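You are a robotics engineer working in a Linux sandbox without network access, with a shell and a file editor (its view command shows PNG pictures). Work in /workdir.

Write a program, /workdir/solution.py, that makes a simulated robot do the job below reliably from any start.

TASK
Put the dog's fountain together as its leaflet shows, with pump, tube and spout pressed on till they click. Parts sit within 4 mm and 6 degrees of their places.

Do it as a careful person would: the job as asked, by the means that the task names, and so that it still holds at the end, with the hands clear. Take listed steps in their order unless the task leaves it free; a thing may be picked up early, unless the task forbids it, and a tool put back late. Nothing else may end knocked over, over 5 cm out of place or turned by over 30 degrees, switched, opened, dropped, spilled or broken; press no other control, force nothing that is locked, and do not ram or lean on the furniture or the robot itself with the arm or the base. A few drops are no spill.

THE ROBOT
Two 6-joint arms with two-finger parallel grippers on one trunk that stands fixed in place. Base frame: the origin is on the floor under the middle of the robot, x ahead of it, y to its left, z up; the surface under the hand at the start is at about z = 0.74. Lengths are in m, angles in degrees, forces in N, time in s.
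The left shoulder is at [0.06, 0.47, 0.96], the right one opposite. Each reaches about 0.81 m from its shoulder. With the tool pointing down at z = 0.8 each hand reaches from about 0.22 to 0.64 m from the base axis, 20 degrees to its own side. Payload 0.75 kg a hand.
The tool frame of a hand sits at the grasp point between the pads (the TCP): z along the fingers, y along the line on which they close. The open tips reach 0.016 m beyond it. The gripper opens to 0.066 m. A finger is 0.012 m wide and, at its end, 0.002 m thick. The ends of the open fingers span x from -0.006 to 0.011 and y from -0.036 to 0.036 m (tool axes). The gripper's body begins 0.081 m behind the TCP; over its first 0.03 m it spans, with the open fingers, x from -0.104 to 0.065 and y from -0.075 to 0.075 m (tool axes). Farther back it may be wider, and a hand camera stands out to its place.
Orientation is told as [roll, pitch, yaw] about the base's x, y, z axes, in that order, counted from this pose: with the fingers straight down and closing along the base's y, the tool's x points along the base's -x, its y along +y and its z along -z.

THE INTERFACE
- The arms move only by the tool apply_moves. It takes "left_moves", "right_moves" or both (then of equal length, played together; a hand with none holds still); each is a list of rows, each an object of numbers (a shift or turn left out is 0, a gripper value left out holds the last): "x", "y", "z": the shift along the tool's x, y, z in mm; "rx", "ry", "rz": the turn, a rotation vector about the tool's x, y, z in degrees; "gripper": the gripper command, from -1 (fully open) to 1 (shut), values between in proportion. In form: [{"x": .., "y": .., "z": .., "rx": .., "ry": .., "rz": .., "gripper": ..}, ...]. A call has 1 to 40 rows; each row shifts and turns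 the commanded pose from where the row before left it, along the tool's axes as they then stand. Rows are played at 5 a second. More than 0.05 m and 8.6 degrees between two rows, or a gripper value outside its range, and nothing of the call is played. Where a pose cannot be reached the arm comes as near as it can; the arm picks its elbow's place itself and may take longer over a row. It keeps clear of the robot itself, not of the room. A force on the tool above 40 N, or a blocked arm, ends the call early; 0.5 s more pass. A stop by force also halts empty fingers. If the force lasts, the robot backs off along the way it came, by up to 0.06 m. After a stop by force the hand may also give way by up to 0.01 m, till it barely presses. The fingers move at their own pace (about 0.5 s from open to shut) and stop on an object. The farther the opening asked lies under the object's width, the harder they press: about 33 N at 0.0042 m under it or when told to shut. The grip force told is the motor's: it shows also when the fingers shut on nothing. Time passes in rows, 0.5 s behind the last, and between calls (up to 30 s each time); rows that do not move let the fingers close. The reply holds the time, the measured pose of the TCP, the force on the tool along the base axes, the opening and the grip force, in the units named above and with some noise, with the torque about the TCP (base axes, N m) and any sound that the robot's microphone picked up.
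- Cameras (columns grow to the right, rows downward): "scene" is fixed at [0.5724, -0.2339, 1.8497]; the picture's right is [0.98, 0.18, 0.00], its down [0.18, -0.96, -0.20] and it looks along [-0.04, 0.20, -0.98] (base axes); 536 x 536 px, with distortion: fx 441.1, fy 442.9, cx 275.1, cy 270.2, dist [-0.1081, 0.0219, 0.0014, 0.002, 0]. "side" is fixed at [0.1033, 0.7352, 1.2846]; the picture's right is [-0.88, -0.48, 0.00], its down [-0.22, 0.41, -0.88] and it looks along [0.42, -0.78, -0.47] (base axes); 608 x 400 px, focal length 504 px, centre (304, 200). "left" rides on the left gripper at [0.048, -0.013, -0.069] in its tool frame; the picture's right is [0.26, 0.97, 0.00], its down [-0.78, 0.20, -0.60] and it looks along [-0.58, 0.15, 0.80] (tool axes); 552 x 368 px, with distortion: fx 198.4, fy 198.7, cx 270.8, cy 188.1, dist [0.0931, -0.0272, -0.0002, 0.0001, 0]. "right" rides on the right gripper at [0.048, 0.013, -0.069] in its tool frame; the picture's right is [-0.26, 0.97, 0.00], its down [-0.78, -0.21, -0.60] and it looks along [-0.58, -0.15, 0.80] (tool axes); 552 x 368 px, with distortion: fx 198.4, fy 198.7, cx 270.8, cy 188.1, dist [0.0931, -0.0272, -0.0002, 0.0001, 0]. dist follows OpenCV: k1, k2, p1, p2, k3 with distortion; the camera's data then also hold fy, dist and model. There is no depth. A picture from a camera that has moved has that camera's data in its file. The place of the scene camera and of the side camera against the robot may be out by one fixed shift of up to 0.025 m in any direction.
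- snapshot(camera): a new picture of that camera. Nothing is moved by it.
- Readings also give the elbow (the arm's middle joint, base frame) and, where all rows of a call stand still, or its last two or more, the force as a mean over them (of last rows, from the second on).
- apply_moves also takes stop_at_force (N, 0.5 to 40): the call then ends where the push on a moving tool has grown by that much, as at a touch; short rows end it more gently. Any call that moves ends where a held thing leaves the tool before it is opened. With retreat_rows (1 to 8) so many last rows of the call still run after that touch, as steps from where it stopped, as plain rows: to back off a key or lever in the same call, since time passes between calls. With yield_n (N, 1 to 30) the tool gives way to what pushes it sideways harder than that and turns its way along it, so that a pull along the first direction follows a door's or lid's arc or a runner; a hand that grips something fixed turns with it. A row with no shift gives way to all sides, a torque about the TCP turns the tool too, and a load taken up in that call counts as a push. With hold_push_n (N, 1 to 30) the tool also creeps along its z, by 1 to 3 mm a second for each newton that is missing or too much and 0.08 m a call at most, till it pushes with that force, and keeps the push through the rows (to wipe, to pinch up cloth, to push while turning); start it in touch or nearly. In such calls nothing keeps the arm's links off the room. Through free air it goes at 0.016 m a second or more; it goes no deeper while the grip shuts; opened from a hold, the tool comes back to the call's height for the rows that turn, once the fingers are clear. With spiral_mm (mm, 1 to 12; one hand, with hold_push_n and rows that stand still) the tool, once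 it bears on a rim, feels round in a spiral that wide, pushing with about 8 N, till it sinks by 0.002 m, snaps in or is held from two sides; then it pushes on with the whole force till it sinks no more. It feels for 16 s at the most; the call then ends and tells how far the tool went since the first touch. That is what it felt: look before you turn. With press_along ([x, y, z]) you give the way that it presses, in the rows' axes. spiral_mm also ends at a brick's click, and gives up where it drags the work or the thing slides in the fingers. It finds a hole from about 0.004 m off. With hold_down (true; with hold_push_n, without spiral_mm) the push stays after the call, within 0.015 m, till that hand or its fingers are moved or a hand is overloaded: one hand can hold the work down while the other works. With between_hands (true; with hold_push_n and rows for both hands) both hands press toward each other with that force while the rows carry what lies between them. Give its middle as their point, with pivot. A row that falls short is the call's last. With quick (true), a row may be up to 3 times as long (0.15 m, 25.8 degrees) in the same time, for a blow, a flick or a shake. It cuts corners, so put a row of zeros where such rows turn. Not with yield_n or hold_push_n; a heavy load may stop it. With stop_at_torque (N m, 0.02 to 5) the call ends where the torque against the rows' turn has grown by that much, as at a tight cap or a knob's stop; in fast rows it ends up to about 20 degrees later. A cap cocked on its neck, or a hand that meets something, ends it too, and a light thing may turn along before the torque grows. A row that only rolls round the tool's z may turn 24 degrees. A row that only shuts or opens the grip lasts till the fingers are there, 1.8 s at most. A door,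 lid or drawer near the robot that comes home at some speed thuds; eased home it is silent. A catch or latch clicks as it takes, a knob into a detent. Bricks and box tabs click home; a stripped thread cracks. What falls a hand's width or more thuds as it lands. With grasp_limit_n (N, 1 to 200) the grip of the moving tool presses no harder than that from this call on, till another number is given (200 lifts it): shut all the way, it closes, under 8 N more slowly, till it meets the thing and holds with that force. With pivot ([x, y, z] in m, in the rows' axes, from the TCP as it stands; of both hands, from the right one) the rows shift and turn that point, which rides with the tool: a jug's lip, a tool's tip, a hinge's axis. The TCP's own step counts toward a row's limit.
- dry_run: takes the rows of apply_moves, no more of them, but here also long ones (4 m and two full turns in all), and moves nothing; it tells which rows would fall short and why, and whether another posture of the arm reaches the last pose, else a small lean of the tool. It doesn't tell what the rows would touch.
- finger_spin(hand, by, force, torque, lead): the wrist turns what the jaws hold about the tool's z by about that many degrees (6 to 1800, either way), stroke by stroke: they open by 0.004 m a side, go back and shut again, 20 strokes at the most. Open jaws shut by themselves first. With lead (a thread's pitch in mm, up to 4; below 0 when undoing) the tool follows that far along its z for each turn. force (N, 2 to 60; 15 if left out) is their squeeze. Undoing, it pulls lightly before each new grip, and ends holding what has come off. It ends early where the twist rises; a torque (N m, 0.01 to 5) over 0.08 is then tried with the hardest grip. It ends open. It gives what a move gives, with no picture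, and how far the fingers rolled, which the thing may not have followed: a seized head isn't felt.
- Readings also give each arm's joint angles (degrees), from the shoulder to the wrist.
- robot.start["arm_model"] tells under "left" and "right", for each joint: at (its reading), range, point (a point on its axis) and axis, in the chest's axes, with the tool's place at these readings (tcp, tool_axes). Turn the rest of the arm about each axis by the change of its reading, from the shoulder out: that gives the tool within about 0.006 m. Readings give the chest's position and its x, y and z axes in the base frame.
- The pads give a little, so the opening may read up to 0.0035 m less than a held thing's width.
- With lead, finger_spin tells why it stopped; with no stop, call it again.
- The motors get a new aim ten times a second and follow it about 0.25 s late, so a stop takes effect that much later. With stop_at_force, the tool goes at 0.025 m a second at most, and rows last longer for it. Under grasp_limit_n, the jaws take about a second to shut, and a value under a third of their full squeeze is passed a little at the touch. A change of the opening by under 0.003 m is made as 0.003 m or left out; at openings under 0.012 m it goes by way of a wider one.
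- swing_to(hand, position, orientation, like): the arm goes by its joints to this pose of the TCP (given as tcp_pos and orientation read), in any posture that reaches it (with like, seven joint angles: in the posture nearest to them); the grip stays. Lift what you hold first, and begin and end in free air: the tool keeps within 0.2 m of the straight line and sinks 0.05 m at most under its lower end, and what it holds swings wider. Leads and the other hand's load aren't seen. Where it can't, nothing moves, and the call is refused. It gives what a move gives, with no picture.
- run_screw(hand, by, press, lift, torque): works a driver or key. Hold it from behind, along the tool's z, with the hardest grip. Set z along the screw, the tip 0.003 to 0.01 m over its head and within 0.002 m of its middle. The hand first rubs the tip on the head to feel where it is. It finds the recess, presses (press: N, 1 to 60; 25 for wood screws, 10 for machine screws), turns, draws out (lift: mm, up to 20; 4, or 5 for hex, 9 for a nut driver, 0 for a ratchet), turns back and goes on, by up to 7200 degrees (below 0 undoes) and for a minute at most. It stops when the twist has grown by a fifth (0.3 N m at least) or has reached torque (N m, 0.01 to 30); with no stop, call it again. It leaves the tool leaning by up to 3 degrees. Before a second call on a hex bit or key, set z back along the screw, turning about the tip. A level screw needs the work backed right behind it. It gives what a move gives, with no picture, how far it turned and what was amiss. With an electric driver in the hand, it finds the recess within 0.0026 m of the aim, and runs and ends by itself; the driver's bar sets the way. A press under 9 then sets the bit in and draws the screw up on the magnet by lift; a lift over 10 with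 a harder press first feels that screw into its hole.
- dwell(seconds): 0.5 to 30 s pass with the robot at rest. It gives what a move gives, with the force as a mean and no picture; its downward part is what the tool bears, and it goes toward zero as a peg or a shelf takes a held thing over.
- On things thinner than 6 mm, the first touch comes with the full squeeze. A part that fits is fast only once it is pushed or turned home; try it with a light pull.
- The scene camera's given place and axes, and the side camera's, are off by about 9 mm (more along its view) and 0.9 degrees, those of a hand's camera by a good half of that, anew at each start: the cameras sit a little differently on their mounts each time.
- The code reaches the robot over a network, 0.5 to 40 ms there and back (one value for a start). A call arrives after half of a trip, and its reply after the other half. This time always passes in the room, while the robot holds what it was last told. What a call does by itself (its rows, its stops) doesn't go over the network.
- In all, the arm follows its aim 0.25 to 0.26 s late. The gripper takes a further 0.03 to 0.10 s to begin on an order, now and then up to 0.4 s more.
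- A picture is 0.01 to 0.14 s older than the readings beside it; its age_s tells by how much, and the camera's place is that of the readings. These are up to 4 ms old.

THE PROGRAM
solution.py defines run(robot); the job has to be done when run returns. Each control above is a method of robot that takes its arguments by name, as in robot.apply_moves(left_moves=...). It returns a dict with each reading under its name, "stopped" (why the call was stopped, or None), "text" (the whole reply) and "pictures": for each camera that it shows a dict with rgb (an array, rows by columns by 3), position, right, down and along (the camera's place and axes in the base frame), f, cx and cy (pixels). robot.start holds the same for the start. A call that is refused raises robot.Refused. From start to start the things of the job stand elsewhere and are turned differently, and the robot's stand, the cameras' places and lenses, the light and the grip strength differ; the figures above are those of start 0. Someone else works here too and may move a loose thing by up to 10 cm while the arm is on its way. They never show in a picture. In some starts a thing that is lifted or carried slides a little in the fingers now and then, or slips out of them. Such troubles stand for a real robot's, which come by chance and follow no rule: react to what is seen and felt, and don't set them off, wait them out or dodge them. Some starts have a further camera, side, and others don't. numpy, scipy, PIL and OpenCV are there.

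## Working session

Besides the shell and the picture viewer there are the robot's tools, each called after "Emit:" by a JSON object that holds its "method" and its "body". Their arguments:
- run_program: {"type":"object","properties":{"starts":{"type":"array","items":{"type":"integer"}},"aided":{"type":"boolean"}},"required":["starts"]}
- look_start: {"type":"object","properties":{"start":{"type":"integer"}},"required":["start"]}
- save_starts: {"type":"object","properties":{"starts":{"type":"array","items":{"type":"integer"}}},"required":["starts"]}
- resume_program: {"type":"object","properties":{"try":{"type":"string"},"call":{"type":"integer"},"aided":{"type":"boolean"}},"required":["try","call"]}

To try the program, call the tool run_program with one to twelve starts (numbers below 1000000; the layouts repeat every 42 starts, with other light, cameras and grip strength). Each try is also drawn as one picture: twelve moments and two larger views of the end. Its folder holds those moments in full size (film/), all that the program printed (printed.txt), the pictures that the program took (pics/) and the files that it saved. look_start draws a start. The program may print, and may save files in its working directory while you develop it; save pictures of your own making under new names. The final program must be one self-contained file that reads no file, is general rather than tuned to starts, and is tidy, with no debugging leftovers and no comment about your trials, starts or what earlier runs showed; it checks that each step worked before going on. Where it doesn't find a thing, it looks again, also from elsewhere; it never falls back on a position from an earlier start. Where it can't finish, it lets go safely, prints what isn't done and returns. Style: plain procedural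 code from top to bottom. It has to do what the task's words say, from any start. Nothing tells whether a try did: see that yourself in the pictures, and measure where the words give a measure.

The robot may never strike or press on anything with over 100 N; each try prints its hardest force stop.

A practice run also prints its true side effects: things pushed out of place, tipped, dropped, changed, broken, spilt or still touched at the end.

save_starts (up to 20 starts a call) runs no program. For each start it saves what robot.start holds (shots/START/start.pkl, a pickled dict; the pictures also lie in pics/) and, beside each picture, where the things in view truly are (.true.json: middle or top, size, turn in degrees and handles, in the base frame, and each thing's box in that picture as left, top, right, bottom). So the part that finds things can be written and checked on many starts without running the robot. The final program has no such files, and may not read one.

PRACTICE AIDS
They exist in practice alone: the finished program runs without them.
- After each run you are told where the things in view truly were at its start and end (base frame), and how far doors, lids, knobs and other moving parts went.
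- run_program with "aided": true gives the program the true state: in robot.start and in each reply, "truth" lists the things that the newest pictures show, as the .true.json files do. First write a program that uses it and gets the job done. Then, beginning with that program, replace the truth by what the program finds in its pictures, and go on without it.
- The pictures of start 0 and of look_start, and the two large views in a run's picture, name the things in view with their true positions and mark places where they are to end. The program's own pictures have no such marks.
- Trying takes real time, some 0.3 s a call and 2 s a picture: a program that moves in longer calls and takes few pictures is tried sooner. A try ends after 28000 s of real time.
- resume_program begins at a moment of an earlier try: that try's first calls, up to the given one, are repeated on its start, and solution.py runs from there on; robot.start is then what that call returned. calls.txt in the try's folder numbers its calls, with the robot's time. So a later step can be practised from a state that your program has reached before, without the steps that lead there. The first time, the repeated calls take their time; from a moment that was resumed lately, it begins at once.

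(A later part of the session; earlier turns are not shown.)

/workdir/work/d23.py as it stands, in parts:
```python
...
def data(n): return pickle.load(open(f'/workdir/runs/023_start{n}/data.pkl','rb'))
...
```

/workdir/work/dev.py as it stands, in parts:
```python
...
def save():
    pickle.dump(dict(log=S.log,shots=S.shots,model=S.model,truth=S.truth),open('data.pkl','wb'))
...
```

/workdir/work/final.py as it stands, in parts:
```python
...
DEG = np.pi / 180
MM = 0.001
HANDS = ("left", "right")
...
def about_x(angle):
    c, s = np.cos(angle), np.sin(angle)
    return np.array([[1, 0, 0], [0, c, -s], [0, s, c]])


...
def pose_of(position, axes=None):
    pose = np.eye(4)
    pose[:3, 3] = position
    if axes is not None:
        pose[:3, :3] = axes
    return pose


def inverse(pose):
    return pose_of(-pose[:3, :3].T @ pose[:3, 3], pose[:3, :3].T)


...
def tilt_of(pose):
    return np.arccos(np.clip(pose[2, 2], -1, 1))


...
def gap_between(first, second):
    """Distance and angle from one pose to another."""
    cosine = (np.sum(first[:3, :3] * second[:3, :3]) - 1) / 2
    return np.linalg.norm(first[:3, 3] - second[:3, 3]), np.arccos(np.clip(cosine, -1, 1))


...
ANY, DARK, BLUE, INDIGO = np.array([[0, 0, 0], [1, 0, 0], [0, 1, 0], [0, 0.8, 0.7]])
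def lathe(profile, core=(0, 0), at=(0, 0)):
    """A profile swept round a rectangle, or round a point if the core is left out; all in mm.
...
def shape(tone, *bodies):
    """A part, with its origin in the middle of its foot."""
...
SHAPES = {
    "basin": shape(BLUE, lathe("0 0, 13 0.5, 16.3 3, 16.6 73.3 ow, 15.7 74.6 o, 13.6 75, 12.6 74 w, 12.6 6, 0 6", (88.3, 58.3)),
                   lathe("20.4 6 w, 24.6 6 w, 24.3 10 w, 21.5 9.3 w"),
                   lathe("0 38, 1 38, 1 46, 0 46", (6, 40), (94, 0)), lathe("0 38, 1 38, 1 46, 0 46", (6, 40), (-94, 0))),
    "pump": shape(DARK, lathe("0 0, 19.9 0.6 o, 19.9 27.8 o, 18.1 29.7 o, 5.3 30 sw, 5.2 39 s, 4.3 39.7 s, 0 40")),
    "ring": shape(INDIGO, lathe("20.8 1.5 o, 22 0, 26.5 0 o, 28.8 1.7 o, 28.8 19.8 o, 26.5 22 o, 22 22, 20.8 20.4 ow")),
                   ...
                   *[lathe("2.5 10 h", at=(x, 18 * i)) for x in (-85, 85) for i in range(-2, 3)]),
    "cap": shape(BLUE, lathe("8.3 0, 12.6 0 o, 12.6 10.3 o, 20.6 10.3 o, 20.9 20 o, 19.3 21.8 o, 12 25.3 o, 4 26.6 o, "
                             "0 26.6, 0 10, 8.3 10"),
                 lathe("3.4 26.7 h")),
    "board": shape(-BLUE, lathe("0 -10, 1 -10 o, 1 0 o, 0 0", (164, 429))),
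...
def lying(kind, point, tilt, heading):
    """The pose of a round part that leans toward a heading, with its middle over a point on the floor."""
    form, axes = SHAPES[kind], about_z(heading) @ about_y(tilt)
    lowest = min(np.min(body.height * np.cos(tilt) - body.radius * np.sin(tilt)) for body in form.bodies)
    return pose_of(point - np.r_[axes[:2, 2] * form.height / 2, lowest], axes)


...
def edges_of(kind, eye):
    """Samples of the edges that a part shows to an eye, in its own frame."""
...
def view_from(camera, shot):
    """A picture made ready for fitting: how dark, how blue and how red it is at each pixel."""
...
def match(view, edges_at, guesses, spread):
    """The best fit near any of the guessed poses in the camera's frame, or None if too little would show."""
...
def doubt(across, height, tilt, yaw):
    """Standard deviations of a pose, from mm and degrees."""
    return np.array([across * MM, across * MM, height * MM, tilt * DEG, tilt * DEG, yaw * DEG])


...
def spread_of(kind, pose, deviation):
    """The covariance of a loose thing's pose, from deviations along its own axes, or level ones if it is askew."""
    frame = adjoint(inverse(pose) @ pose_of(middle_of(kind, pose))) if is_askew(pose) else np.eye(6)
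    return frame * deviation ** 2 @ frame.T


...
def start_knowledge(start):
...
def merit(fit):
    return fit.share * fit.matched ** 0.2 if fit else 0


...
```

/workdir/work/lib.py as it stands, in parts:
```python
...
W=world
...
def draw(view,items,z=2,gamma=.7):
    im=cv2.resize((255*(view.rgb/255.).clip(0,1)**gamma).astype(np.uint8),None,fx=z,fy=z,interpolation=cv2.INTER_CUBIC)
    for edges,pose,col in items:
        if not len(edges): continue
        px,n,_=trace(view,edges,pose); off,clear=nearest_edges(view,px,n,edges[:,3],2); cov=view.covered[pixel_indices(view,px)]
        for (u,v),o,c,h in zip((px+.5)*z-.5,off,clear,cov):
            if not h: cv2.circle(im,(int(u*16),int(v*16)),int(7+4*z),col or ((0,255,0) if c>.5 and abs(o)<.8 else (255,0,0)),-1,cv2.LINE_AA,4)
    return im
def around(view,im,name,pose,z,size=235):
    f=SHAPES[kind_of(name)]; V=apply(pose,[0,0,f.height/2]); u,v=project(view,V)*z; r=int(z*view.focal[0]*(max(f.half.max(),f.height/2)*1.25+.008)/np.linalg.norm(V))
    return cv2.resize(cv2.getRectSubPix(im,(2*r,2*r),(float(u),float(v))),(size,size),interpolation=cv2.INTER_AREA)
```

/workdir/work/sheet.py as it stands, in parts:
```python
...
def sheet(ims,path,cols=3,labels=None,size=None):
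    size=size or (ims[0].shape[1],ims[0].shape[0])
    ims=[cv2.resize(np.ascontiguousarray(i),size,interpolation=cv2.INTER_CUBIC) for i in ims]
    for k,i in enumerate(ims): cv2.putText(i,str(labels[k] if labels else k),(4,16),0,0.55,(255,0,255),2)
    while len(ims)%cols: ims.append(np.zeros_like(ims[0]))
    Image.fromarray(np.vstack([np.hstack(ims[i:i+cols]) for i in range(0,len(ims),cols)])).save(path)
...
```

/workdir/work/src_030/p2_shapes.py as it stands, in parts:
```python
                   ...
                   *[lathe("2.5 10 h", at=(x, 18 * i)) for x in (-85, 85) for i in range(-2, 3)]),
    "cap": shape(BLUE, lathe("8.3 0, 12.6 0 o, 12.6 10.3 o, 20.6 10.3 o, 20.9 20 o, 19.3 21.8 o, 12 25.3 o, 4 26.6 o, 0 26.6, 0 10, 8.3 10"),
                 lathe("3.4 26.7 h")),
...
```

View /workdir/work/m284b.png

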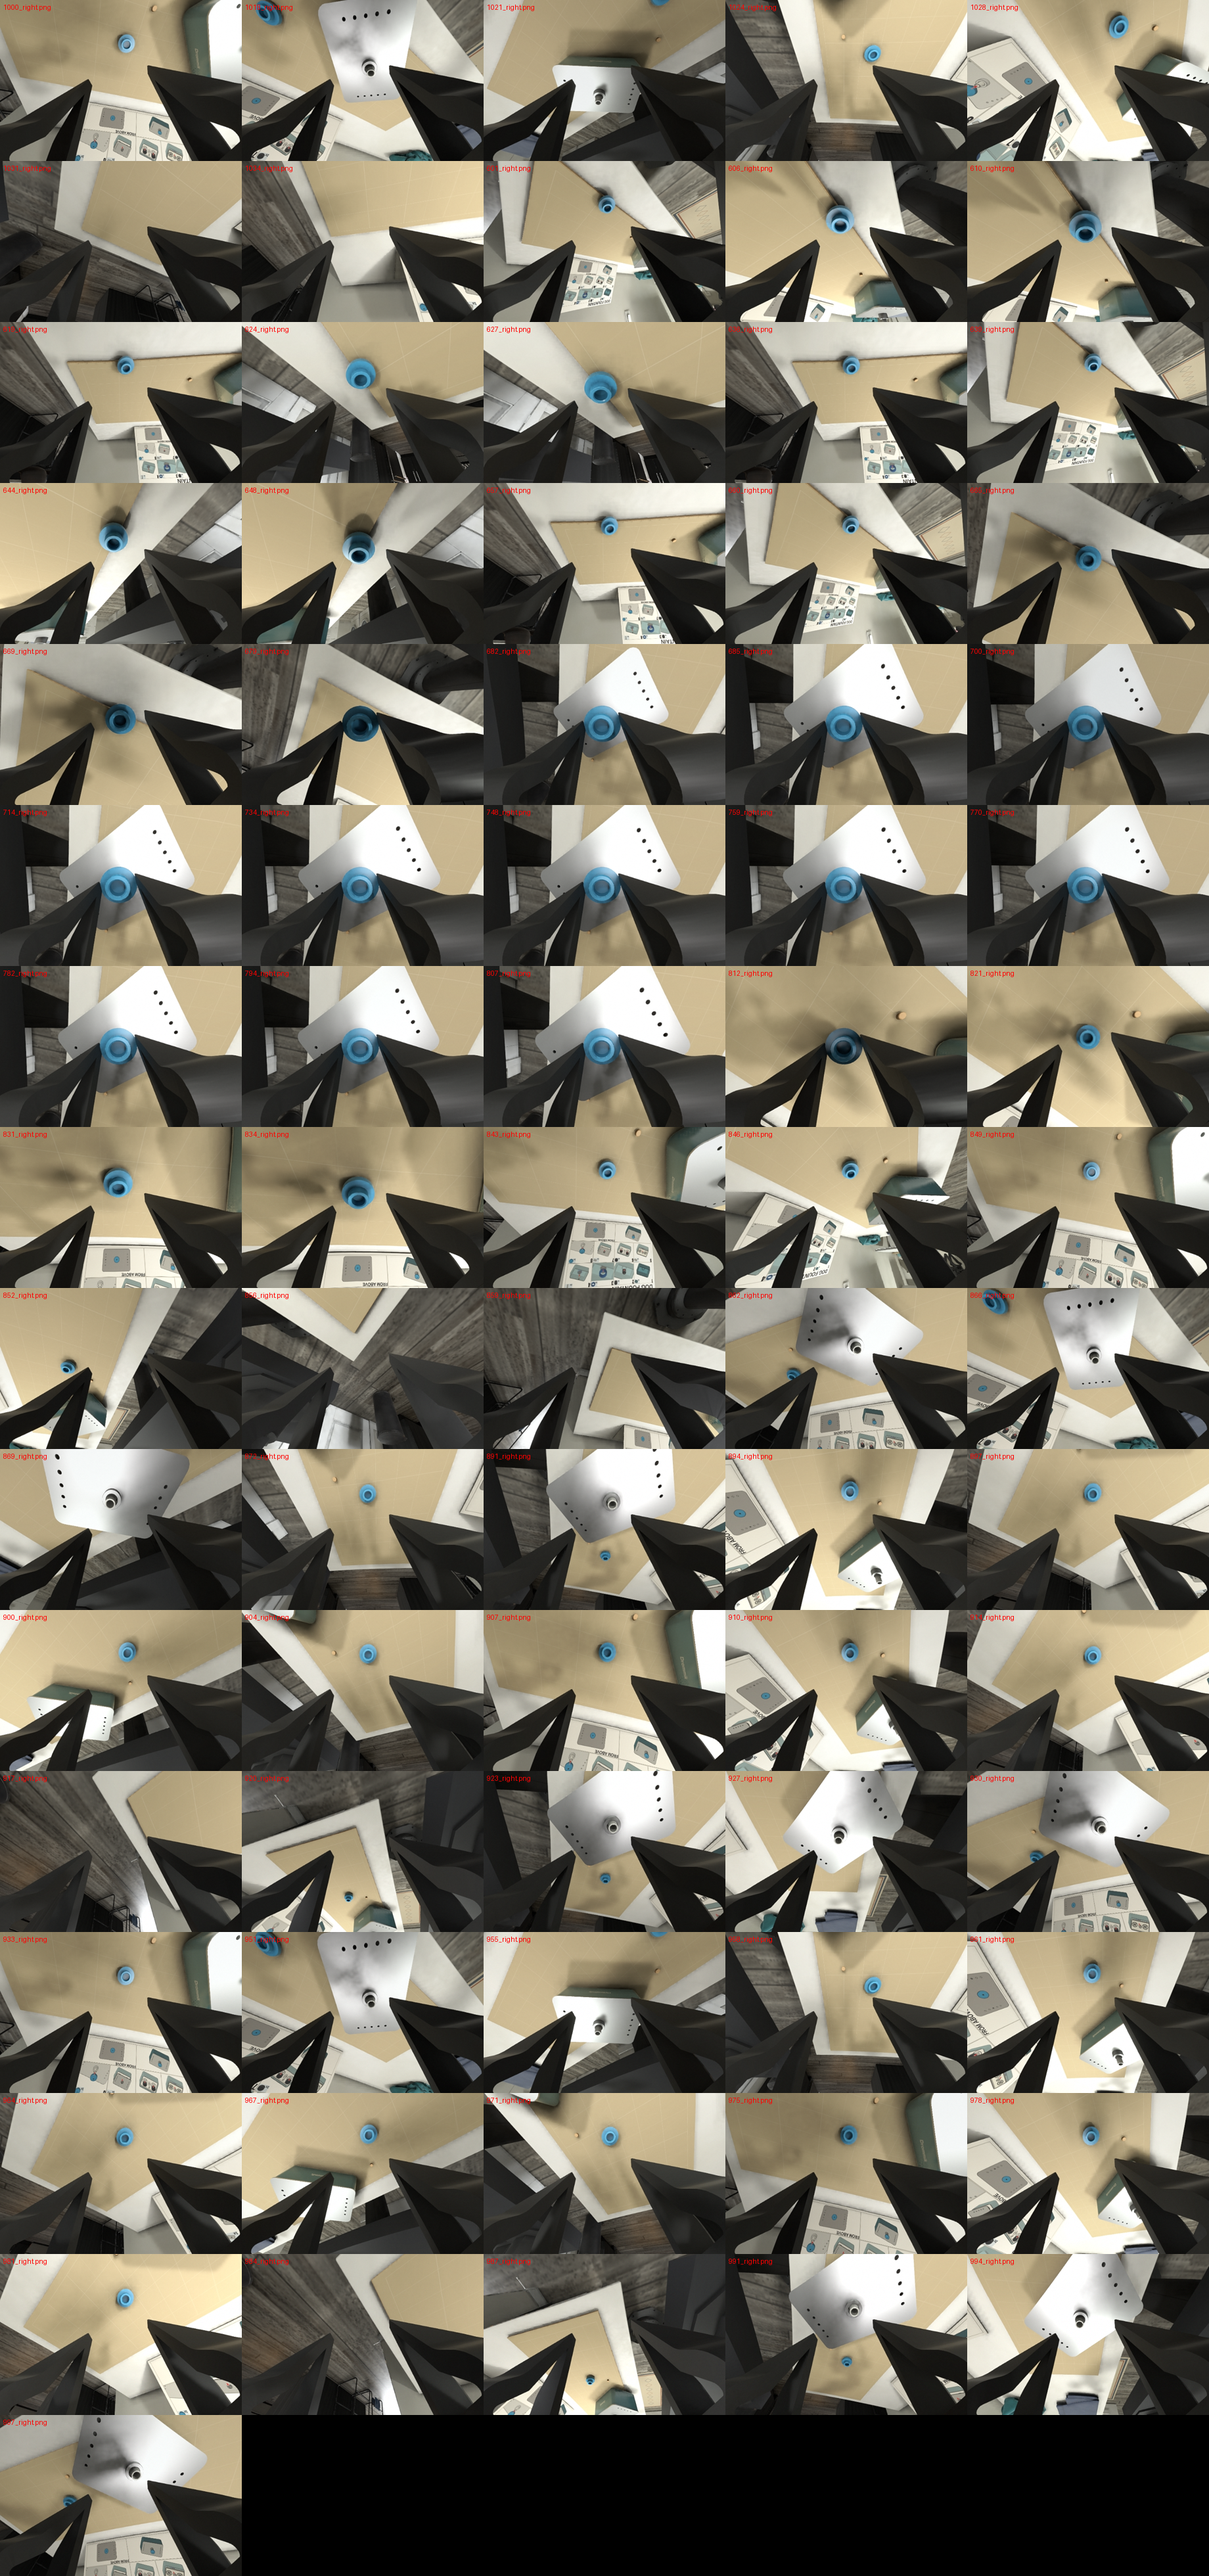

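```bash
cd /workdir/work; cat ../runs/068_start284/pics/843_right.json; echo; sed -n 555,570p ../runs/068_start284/calls.txt | cut -c1-260; cat sheet.py; cat tfall.py | head -60; cat build.py; cat hook_short.py
```

```text
{"position": [0.3959, -0.2976, 0.9808], "right": [-0.2446, 0.965, 0.0942], "down": [0.6184, 0.0804, 0.7818], "along": [0.7469, 0.2494, -0.6164], "f": 198.4, "cx": 270.8, "cy": 188.1, "fy": 198.7, "dist": [0.0931, -0.0272, -0.0002, 0.0001, 0], "model": "radial", "age_s": 0.013}
555 676.8 s apply_moves
556 677.8 s dwell
557 677.8 s snapshot
558 679.1 s apply_moves
559 680.5 s apply_moves
560 682.0 s apply_moves
561 683.0 s dwell
562 683.0 s snapshot
563 684.5 s apply_moves
564 685.4 s apply_moves
565 686.4 s dwell
566 686.4 s snapshot
567 687.4 s apply_moves
568 689.1 s apply_moves
569 689.8 s apply_moves
570 692.7 s apply_moves
import pickle, sys, numpy as np, cv2
from PIL import Image
def sheet(ims,path,cols=3,labels=None,size=None):
    size=size or (ims[0].shape[1],ims[0].shape[0])
    ims=[cv2.resize(np.ascontiguousarray(i),size,interpolation=cv2.INTER_CUBIC) for i in ims]
    for k,i in enumerate(ims): cv2.putText(i,str(labels[k] if labels else k),(4,16),0,0.55,(255,0,255),2)
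    while len(ims)%cols: ims.append(np.zeros_like(ims[0]))
    Image.fromarray(np.vstack([np.hstack(ims[i:i+cols]) for i in range(0,len(ims),cols)])).save(path)
if __name__=='__main__':
    d=pickle.load(open(sys.argv[1]+'/data.pkl','rb'))
    idx=eval(sys.argv[2]); cols=int(sys.argv[3]) if len(sys.argv)>3 else 3
    crop=eval(sys.argv[4]) if len(sys.argv)>4 else None
    z=float(sys.argv[5]) if len(sys.argv)>5 else 1
    idx=[i for i in idx if i<len(d['shots'])]
    ims=[d['shots'][i]['pic']['rgb'] for i in idx]
    if crop: ims=[i[crop[1]:crop[3],crop[0]:crop[2]] for i in ims]
    sheet(ims,'/workdir/work/a.png',cols,[f"{i} {d['shots'][i]['tag']}" for i in idx],(int(ims[0].shape[1]*z),int(ims[0].shape[0]*z)))
# offline: can a fallen part be planned back into its seat?
from tplan import *
rng=np.random.default_rng(int(sys.argv[3]) if len(sys.argv)>3 else 0)
name=sys.argv[1]; kind=kind_of(name)
for n,tilt in eval(sys.argv[2]):
    setup(n); X.txt=''
    for o in ORDER[:ORDER.index(name)]: do(o)
    src=place_of(name)[:3,3].copy(); B=place_of('basin'); base=dict(W.parts); done=list(W.done); bp=B.copy()
    for trial in range(int(sys.argv[4]) if len(sys.argv)>4 else 3):
        W.parts=dict(base); W.done=list(done); W.parts['basin'].pose=bp
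        for _ in range(200):
            s=rng.uniform(.6,1.2); p=src*(1-s)+s*B[:3,3]+np.r_[rng.normal(0,.025,2),0]; p[2]=floor_under(name,p[None,:2])[0]
            P=lying(kind,p,tilt*DEG,rng.uniform(0,6.28)); pts=apply(P,SHAPES[kind].hull*[1,1,.96]+[0,0,.0005])+[0,0,.002]
            if all(distance_to(kind_of(o),apply(inverse(place_of(o)),np.linspace(pts,pts.mean(0),4))).min()>0 for o in W.parts if o not in(name,'board')): break
        new_stay(name,P,doubt(1,1,1,1)); t0=time.time(); X.txt=f'{n} t{tilt} {cm(P)} {"IN" if over_basin(name) else ""}'; do(name); print(X.txt,f'{time.time()-t0:.0f}s',flush=True)
import glob,sys
parts=[open(f).read().strip('\n') for f in sorted(glob.glob('/workdir/work/src/p*.py'))]
open(sys.argv[1],'w').write('\n\n\n'.join(parts)+'\n')
_b=G['build']
def b2():
    get_bearings()
    hand='right'; arm=W.arms[hand]
    def state(t): out('@@',t,'gap',np.array(gap_between(links(hand,arm.command)[0],links(hand,arm.q)[0]))/[MM,DEG],arm.angles,mm(tool_pose(hand)[:3,3]))
    def after(t): state(t); attempt(regroup); attempt(park,hand); state('parked')
    for lean,hd in ((25,0),(45,0),(70,22),(60,40)):
        travel(hand,pose_of([.33,-.365,.89],hand_axes(hd*DEG,-8*DEG)))
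        attempt(glide,hand,pose_of([.33,-.365,.83],hand_axes(hd*DEG,lean*DEG)),.01); after(f'lean {lean}')
    travel(hand,pose_of([.4,-.3,.95],hand_axes(170*DEG))); attempt(glide,hand,pose_of([.4,-.3,.95],hand_axes(250*DEG))); after('spin')
    travel(hand,pose_of([.4,-.3,.95],hand_axes(0))); attempt(glide,hand,pose_of([.45,-.4,1.3],hand_axes(0))); after('high')
    true=place_of('cap'); out('@@ cap tilt',tilt_of(true)/DEG)
    mid=middle_of('cap',true); axes=about_z(np.arctan2(true[1,2],true[0,2]))@about_y(22*DEG)
    new_stay('cap',pose_of(mid,axes)@pose_of([0,0,-.0133]),doubt(3,3,15,20)).seen=True
    for k in range(4):
        ok=attempt(fetch,'cap'); attempt(regroup); survey(); out('@@ cap',ok,tilt_of(place_of('cap'))/DEG,tr('cap'))
        if not is_askew(place_of('cap')): break
G['build']=b2
```

```bash
cd /workdir; python3 - <<'E'
from PIL import Image, ImageDraw
import numpy as np, cv2
ims=[]
for n in (568,585,589,610,627,648,669,679,682,812,831,834,843,849,900,975):
    a=np.array(Image.open(f'runs/068_start284/pics/{n}_right.png').convert('RGB')).astype(int)
    m=((a[...,2]-a[...,0])>35).astype(np.uint8); k,l,st,c=cv2.connectedComponentsWithStats(m); i=1+np.argmax(st[1:,4]); r=int(max(st[i,2:4])*.65)+3
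    im=cv2.resize(cv2.getRectSubPix(a.astype(np.uint8),(2*r,2*r),tuple(map(float,c[i]))),(400,400),interpolation=cv2.INTER_CUBIC)
    cv2.putText(im,str(n),(5,20),0,.6,(255,0,0),2); ims.append(im)
Image.fromarray(np.vstack([np.hstack(ims[i:i+4]) for i in range(0,16,4)])).save('work/m284c.png')
E
```

```text
(no output)
```

View /workdir/work/m284c.png

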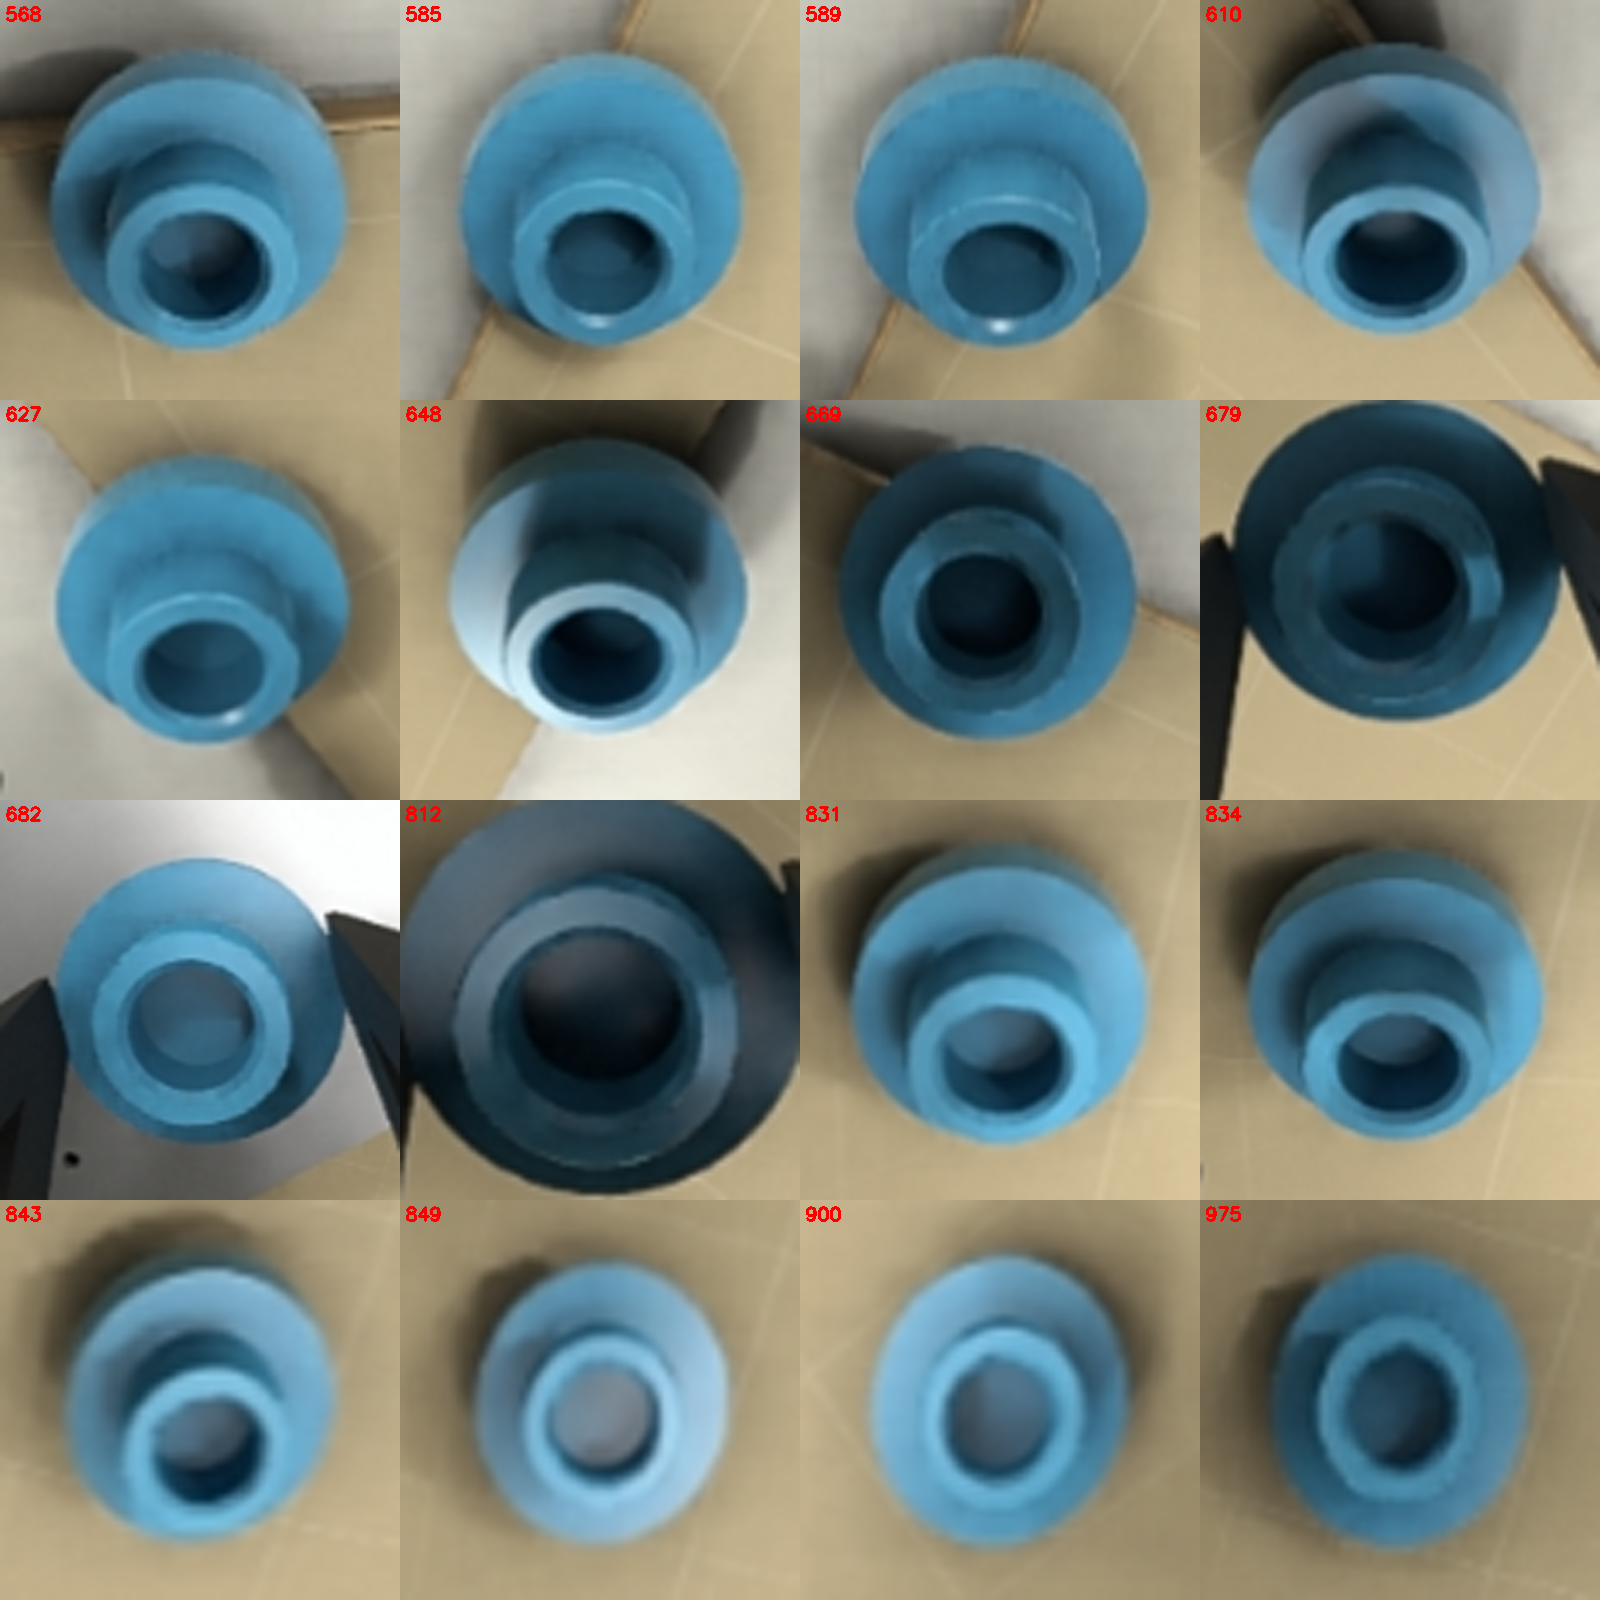

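```bash
cd /workdir/work; cat > tcap.py <<'E'
from lib import *
import json
from PIL import Image
D='/workdir/runs/068_start284/pics/'
st=pickle.load(open('/workdir/shots/0/start.pkl','rb')); start_knowledge(st)
def load(n,D=D):
    j=json.load(open(D+f'{n}_right.json')); j['rgb']=np.array(Image.open(D+f'{n}_right.png').convert('RGB'))
    W.arms['right'].width=.062; v=view_from('right',j); return v
def blob(v):
    a=v.rgb; m=((a[...,2]-a[...,0])>35).astype(np.uint8); k,l,s,c=cv2.connectedComponentsWithStats(m); i=1+np.argmax(s[1:,4])
    ray=np.r_[cv2.undistortPoints(c[i][None,None],np.array([[v.focal[0],0,v.centre[0]],[0,v.focal[1],v.centre[1]],[0,0,1]]),np.array(v.distortion,float))[0,0],1]
    d=v.given[:3,:3]@ray; return v.given[:3,3]+d*(0.763-v.given[2,3])/d[2]
NS=(563,568,577,580,585,589,598,601,606,610,619,624,627,636,639,644,648,657,660,665,669,821,831,834,843,846,849,872,894,897,900,904,907,910,914,933,958,961,964,967,971,975,978,981,984)
V={n:load(n) for n in NS}; P={n:blob(V[n]) for n in NS}
def fit(n,tilt,dev=doubt(5,5,3,3)):
    v=V[n]; g=lying('cap',np.r_[P[n][:2],.75],tilt*DEG,0)
    return match(v,lambda p:edges_of('cap',inverse(p)[:3,3]),[inverse(v.given)@g],spread_of('cap',g,dev))
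def cap(profile,*more): SHAPES['cap']=shape(BLUE,lathe(profile),lathe("3.4 26.7 h"),*more)
TOP="20.9 20 o, 19.3 21.8 o, 12 25.3 o, 4 26.6 o, 0 26.6, 0 10, 8.3 10"
if __name__=='__main__':
  for tag,pr in dict(old="8.3 0, 12.6 0 o, 12.6 10.3 o, 20.6 10.3 o, ",h="8.3 0 h, 12.6 0 o, 12.6 10.3 o, 20.6 10.3 o, ",hs="8.3 0 h, 12.6 0 s, 12.6 10.3 s, 20.6 10.3 o, ",hsw="8.3 0 h, 12.6 0 sw, 12.6 10.3 s, 20.6 10.3 o, ",hsww="8.3 0 h, 12.6 0 sw, 12.6 10.3 s, 20.6 10.3 ow, ").items():
    cap(pr+TOP); F={n:fit(n,180) for n in NS}; U={n:fit(n,0,doubt(5,5,1,.1)) for n in NS}
    s=np.array([F[n].share for n in NS]); u=np.array([U[n].share for n in NS])
    print(tag,'down',np.percentile(s,[0,10,50,90])*100,'up',np.percentile(u,[10,50,90,100])*100,'ratio',np.percentile([merit(F[n])/merit(U[n]) for n in NS],[0,10,50])*100,'extent',np.percentile([F[n].extent for n in NS],[0,10,50]),'tilt',np.percentile([tilt_of(V[n].given@F[n].pose)/DEG for n in NS],[0,10,50]))
    if tag==sys.argv[1]: sheet([around(V[n],draw(V[n],[(edges_of('cap',inverse(F[n].pose)[:3,3]),F[n].pose,None)],4),'cap',F[n].pose,4,260) for n in NS[::2][:24]],'a.png',6,[f'{n} {F[n].share:.2f}' for n in NS[::2][:24]])
E
python3 tcap.py hs
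```

```text
Traceback (most recent call last):
  File "/workdir/work/tcap.py", line 14, in <module>
    V={n:load(n) for n in NS}; P={n:blob(V[n]) for n in NS}
                                    ~~~~^^^^^^
  File "/workdir/work/tcap.py", line 10, in blob
    a=v.rgb; m=((a[...,2]-a[...,0])>35).astype(np.uint8); k,l,s,c=cv2.connectedComponentsWithStats(m); i=1+np.argmax(s[1:,4])
                                                                                                           ~~~~~~~~~^^^^^^^^^
ValueError: attempt to get argmax of an empty sequence
```

View /workdir/work/a.png

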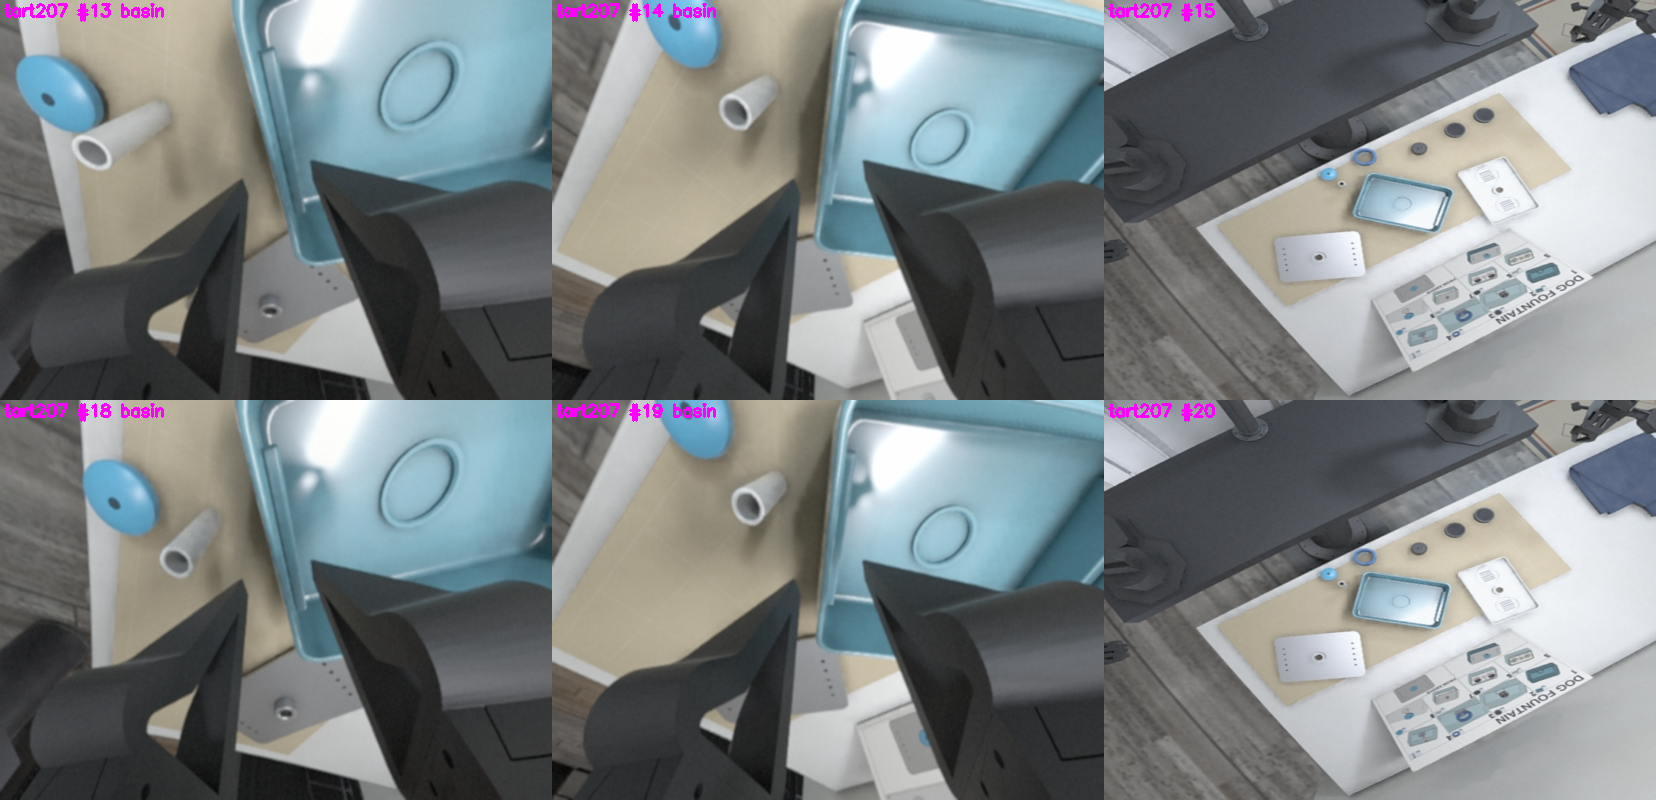

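```bash
cd /workdir/work; sed -i 's/m=((a\[...,2\]-a\[...,0\])>35)/m=((a[...,2]-a[...,0])>.17*(a[...,2]+a[...,0])+5)/' tcap.py; python3 tcap.py hs
```

```text
old down [34.7 56.  64.9 70.2] up [58.4 70.2 74.1 75.4] ratio [78.2 81.  99.6] extent [ 32.  117.6 140. ] tilt [172.  174.  176.5]
h down [36.1 60.5 65.6 74. ] up [58.4 70.2 74.1 75.4] ratio [ 90.1  93.5 106.5] extent [ 48. 168. 184.] tilt [173.7 175.1 177.3]
hs down [39.3 71.2 78.9 87.1] up [58.1 70.2 74.1 75.4] ratio [112.6 118.5 137.8] extent [ 52.  185.6 236. ] tilt [174.4 175.2 176.8]
hsw down [39.5 69.6 78.  87.1] up [57.2 70.2 74.1 75.4] ratio [ 99.1 119.1 137.6] extent [ 52. 196. 236.] tilt [174.4 176.  177.3]
hsww down [34.3 68.9 76.5 87.1] up [53.  63.5 74.1 75.4] ratio [ 76.5 123.5 141.4] extent [ 52. 204. 240.] tilt [174.4 175.7 177.6]
```

View /workdir/work/a.png

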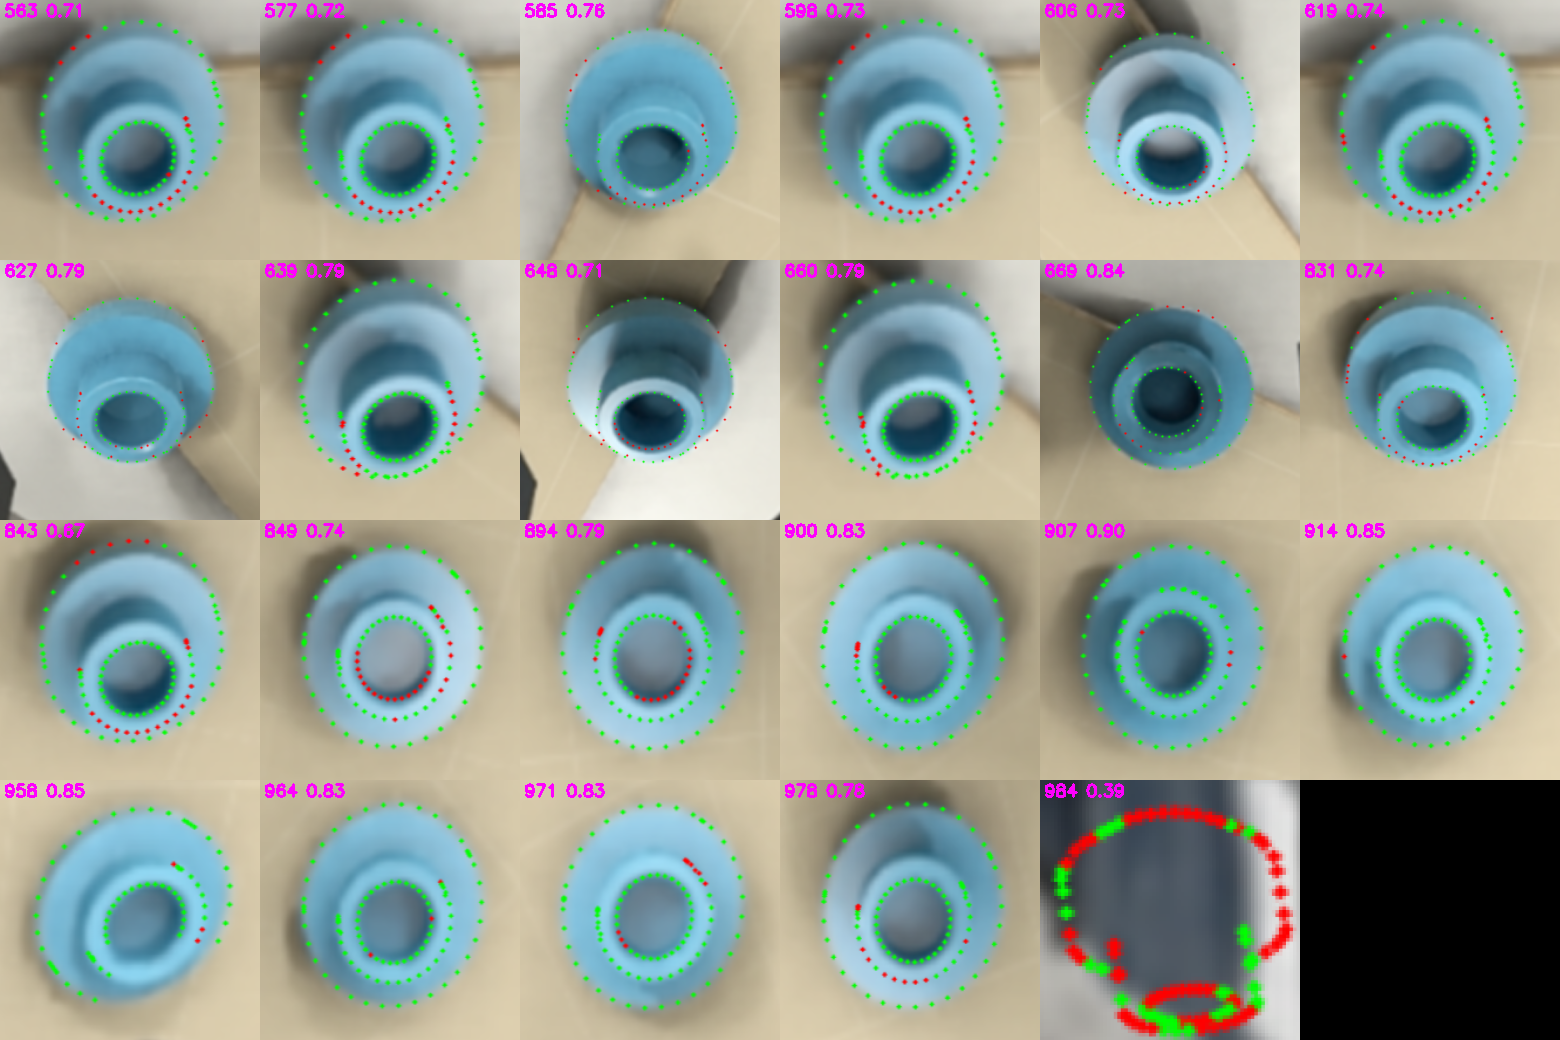

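```bash
cd /workdir/work; nproc; cat > tcap2.py <<'E'
from tcap import *
NS=NS[:-1]
def prof(p): return f"{p[0]} {p[4]} h, {p[1]} {p[4]} s, {p[1]} {p[2]} s, {p[3]} {p[2]} o, "+TOP
def score(p):
    cap(prof(p)); return np.mean([fit(n,180,doubt(5,5,1.5,1.5)).share for n in NS])
p=np.array([8.3,12.6,10.3,20.6,0.]); best=score(p); print(best)
for step in (.8,.4):
    for i in range(5):
        for s in (1,-1):
            while True:
                q=p.copy(); q[i]+=s*step; v=score(q)
                if v>best+.001: p,best=q,v; print(p,best,flush=True)
                else: break
E
time python3 tcap2.py; python3 -c "
import json
print([t for t in json.load(open('/workdir/shots/0/pics/000_scene.true.json'))['things'] if 'cap' in t['name']])"; ls ../runs/*/data.pkl | tail -30
```

```text
2
0.7800506190496698
[ 8.3 12.6 11.1 20.6  0. ] 0.7891748070060124
[ 8.3 12.6 11.9 20.6  0. ] 0.7970126505480869
[{'name': 'spout cap', 'centre': [0.435, -0.269, 0.763], 'size': [0.042, 0.042, 0.027], 'yaw': 14.0, 'tilt': 0, 'foot_top_z': [0.75, 0.777], 'box': [206, 354, 224, 372]}]
../runs/055_start101/data.pkl
../runs/055_start105/data.pkl
../runs/055_start110/data.pkl
../runs/055_start135/data.pkl
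../runs/055_start172/data.pkl
../runs/055_start85/data.pkl
../runs/055_start87/data.pkl
../runs/055_start89/data.pkl
../runs/055_start91/data.pkl
../runs/055_start93/data.pkl
../runs/055_start95/data.pkl
../runs/055_start98/data.pkl
../runs/057_start38/data.pkl
../runs/057_start80/data.pkl
../runs/058_start38/data.pkl
../runs/059_start80/data.pkl
../runs/060_start198/data.pkl
../runs/060_start199/data.pkl
../runs/060_start200/data.pkl
../runs/060_start201/data.pkl
../runs/060_start202/data.pkl
../runs/060_start203/data.pkl
../runs/060_start204/data.pkl
../runs/060_start205/data.pkl
../runs/060_start206/data.pkl
../runs/060_start207/data.pkl
../runs/060_start208/data.pkl
../runs/060_start209/data.pkl
../runs/066_start242/data.pkl
../runs/067_start242/data.pkl
real	1m11.517s
user	2m12.797s
sys	0m3.665s
```

```bash
cd /workdir/work; cat > tcap3.py <<'E'
from tcap import *
cases=[]
for f in sorted(glob.glob('../runs/060*/data.pkl')+glob.glob('../runs/055*/data.pkl')+glob.glob('../runs/06[67]*/data.pkl')):
    S=pickle.load(open(f,'rb')); got=[]
    for i,s in enumerate(S):
        if s['cam'] in HANDS and 'mount' in s:
            for name,pose,sh,m,su,ed in s['fits']:
                if name=='cap' and su<25 and m>25 and ('cap' in s['tag'] or i<12): got.append((f.split('/')[2],i,s,pose,sh))
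    cases+=got[::2][:7]; del S
print(len(cases))
VV=[]
for r,i,s,pose,sh in cases:
    h=s['cam']; W.arms[h].width=s['w'][h]; W.arms[h].mount=s['mount']; VV.append(view_from(h,s['pic']))
E=lambda p:edges_of('cap',inverse(p)[:3,3])
FLIP=pose_of([0,0,.031],about_x(np.pi))
res={}
for tag,pr in dict(old="8.3 0, 12.6 0 o, 12.6 10.3 o, 20.6 10.3 o, ",hs="8.3 0 h, 12.6 0 s, 12.6 10.3 s, 20.6 10.3 o, ",hs12="8.3 0 h, 12.6 0 s, 12.6 11.9 s, 20.6 11.9 o, ",hs11="8.3 0 h, 12.6 0 s, 12.6 11.1 s, 20.6 11.1 o, ").items():
    cap(pr+TOP)
    F=[match(v,E,[c[3]],np.diag(doubt(1,1,1,.1)**2)) for v,c in zip(VV,cases)]
    O=[match(v,E,[f.pose@FLIP],np.diag(doubt(3,5,3,.1)**2)) for v,f in zip(VV,F)]
    res[tag]=F; ratio=np.array([merit(o)/merit(f) for o,f in zip(O,F)])
    print(tag,'share',np.percentile([f.share for f in F],[0,5,25,50,90])*100,'flip ratio',np.percentile(ratio,[10,50,90,98,100])*100,'dpose',np.percentile([gap_between(a.pose,b.pose)[0]/MM for a,b in zip(F,res['old'])],[50,90,100]))
    if tag=='hs':
        o=np.argsort(-ratio)[:12]
        sheet([around(VV[k],draw(VV[k],[(E(X[k].pose),X[k].pose,None)],4),'cap',X[k].pose,4,260) for k in o for X in (F,O)],'a.png',6,[f'{cases[k][0][4:]} {X[k].share:.2f} {ratio[k]:.2f}' for k in o for X in (F,O)])
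    U=[fit(n,0,doubt(5,5,1,.1)) for n in NS[:-1]]; O=[match(V[n],E,[f.pose@FLIP],np.diag(doubt(3,5,3,.1)**2)) for n,f in zip(NS,U)]
    print('   truly upside down: ratio',np.sort([merit(o)/merit(f) for o,f in zip(O,U)])[:12]*100)
E
time python3 tcap3.py
```

```text
95
old share [52.5 70.1 78.8 84.  87.7] flip ratio [ 46.8  59.1  70.7  83.2 101.4] dpose [0. 0. 0.]
   truly upside down: ratio [71.4 74.  74.1 75.6 75.7 76.3 76.7 77.2 78.5 79.5 79.5 81. ]
hs share [56.  68.6 78.9 84.2 87.7] flip ratio [44.  49.4 62.6 66.  85.1] dpose [0.  0.4 2.2]
   truly upside down: ratio [108.7 112.  114.8 117.1 117.9 118.3 118.5 120.2 121.  121.1 121.4 122.3]
hs12 share [60.6 67.7 74.7 78.7 85.6] flip ratio [44.4 50.  61.2 70.9 85.5] dpose [0.6 1.3 2.2]
   truly upside down: ratio [111.3 112.8 117.2 118.2 119.4 119.8 123.  123.4 123.6 125.9 126.8 127.7]
hs11 share [57.3 70.6 78.7 82.3 87.6] flip ratio [42.  49.3 60.6 67.8 84.9] dpose [0.4 0.7 2.2]
   truly upside down: ratio [109.3 113.2 115.  118.9 118.9 119.  119.7 121.  121.8 122.8 124.7 126.4]
real	0m48.856s
user	1m15.958s
sys	0m4.807s
```

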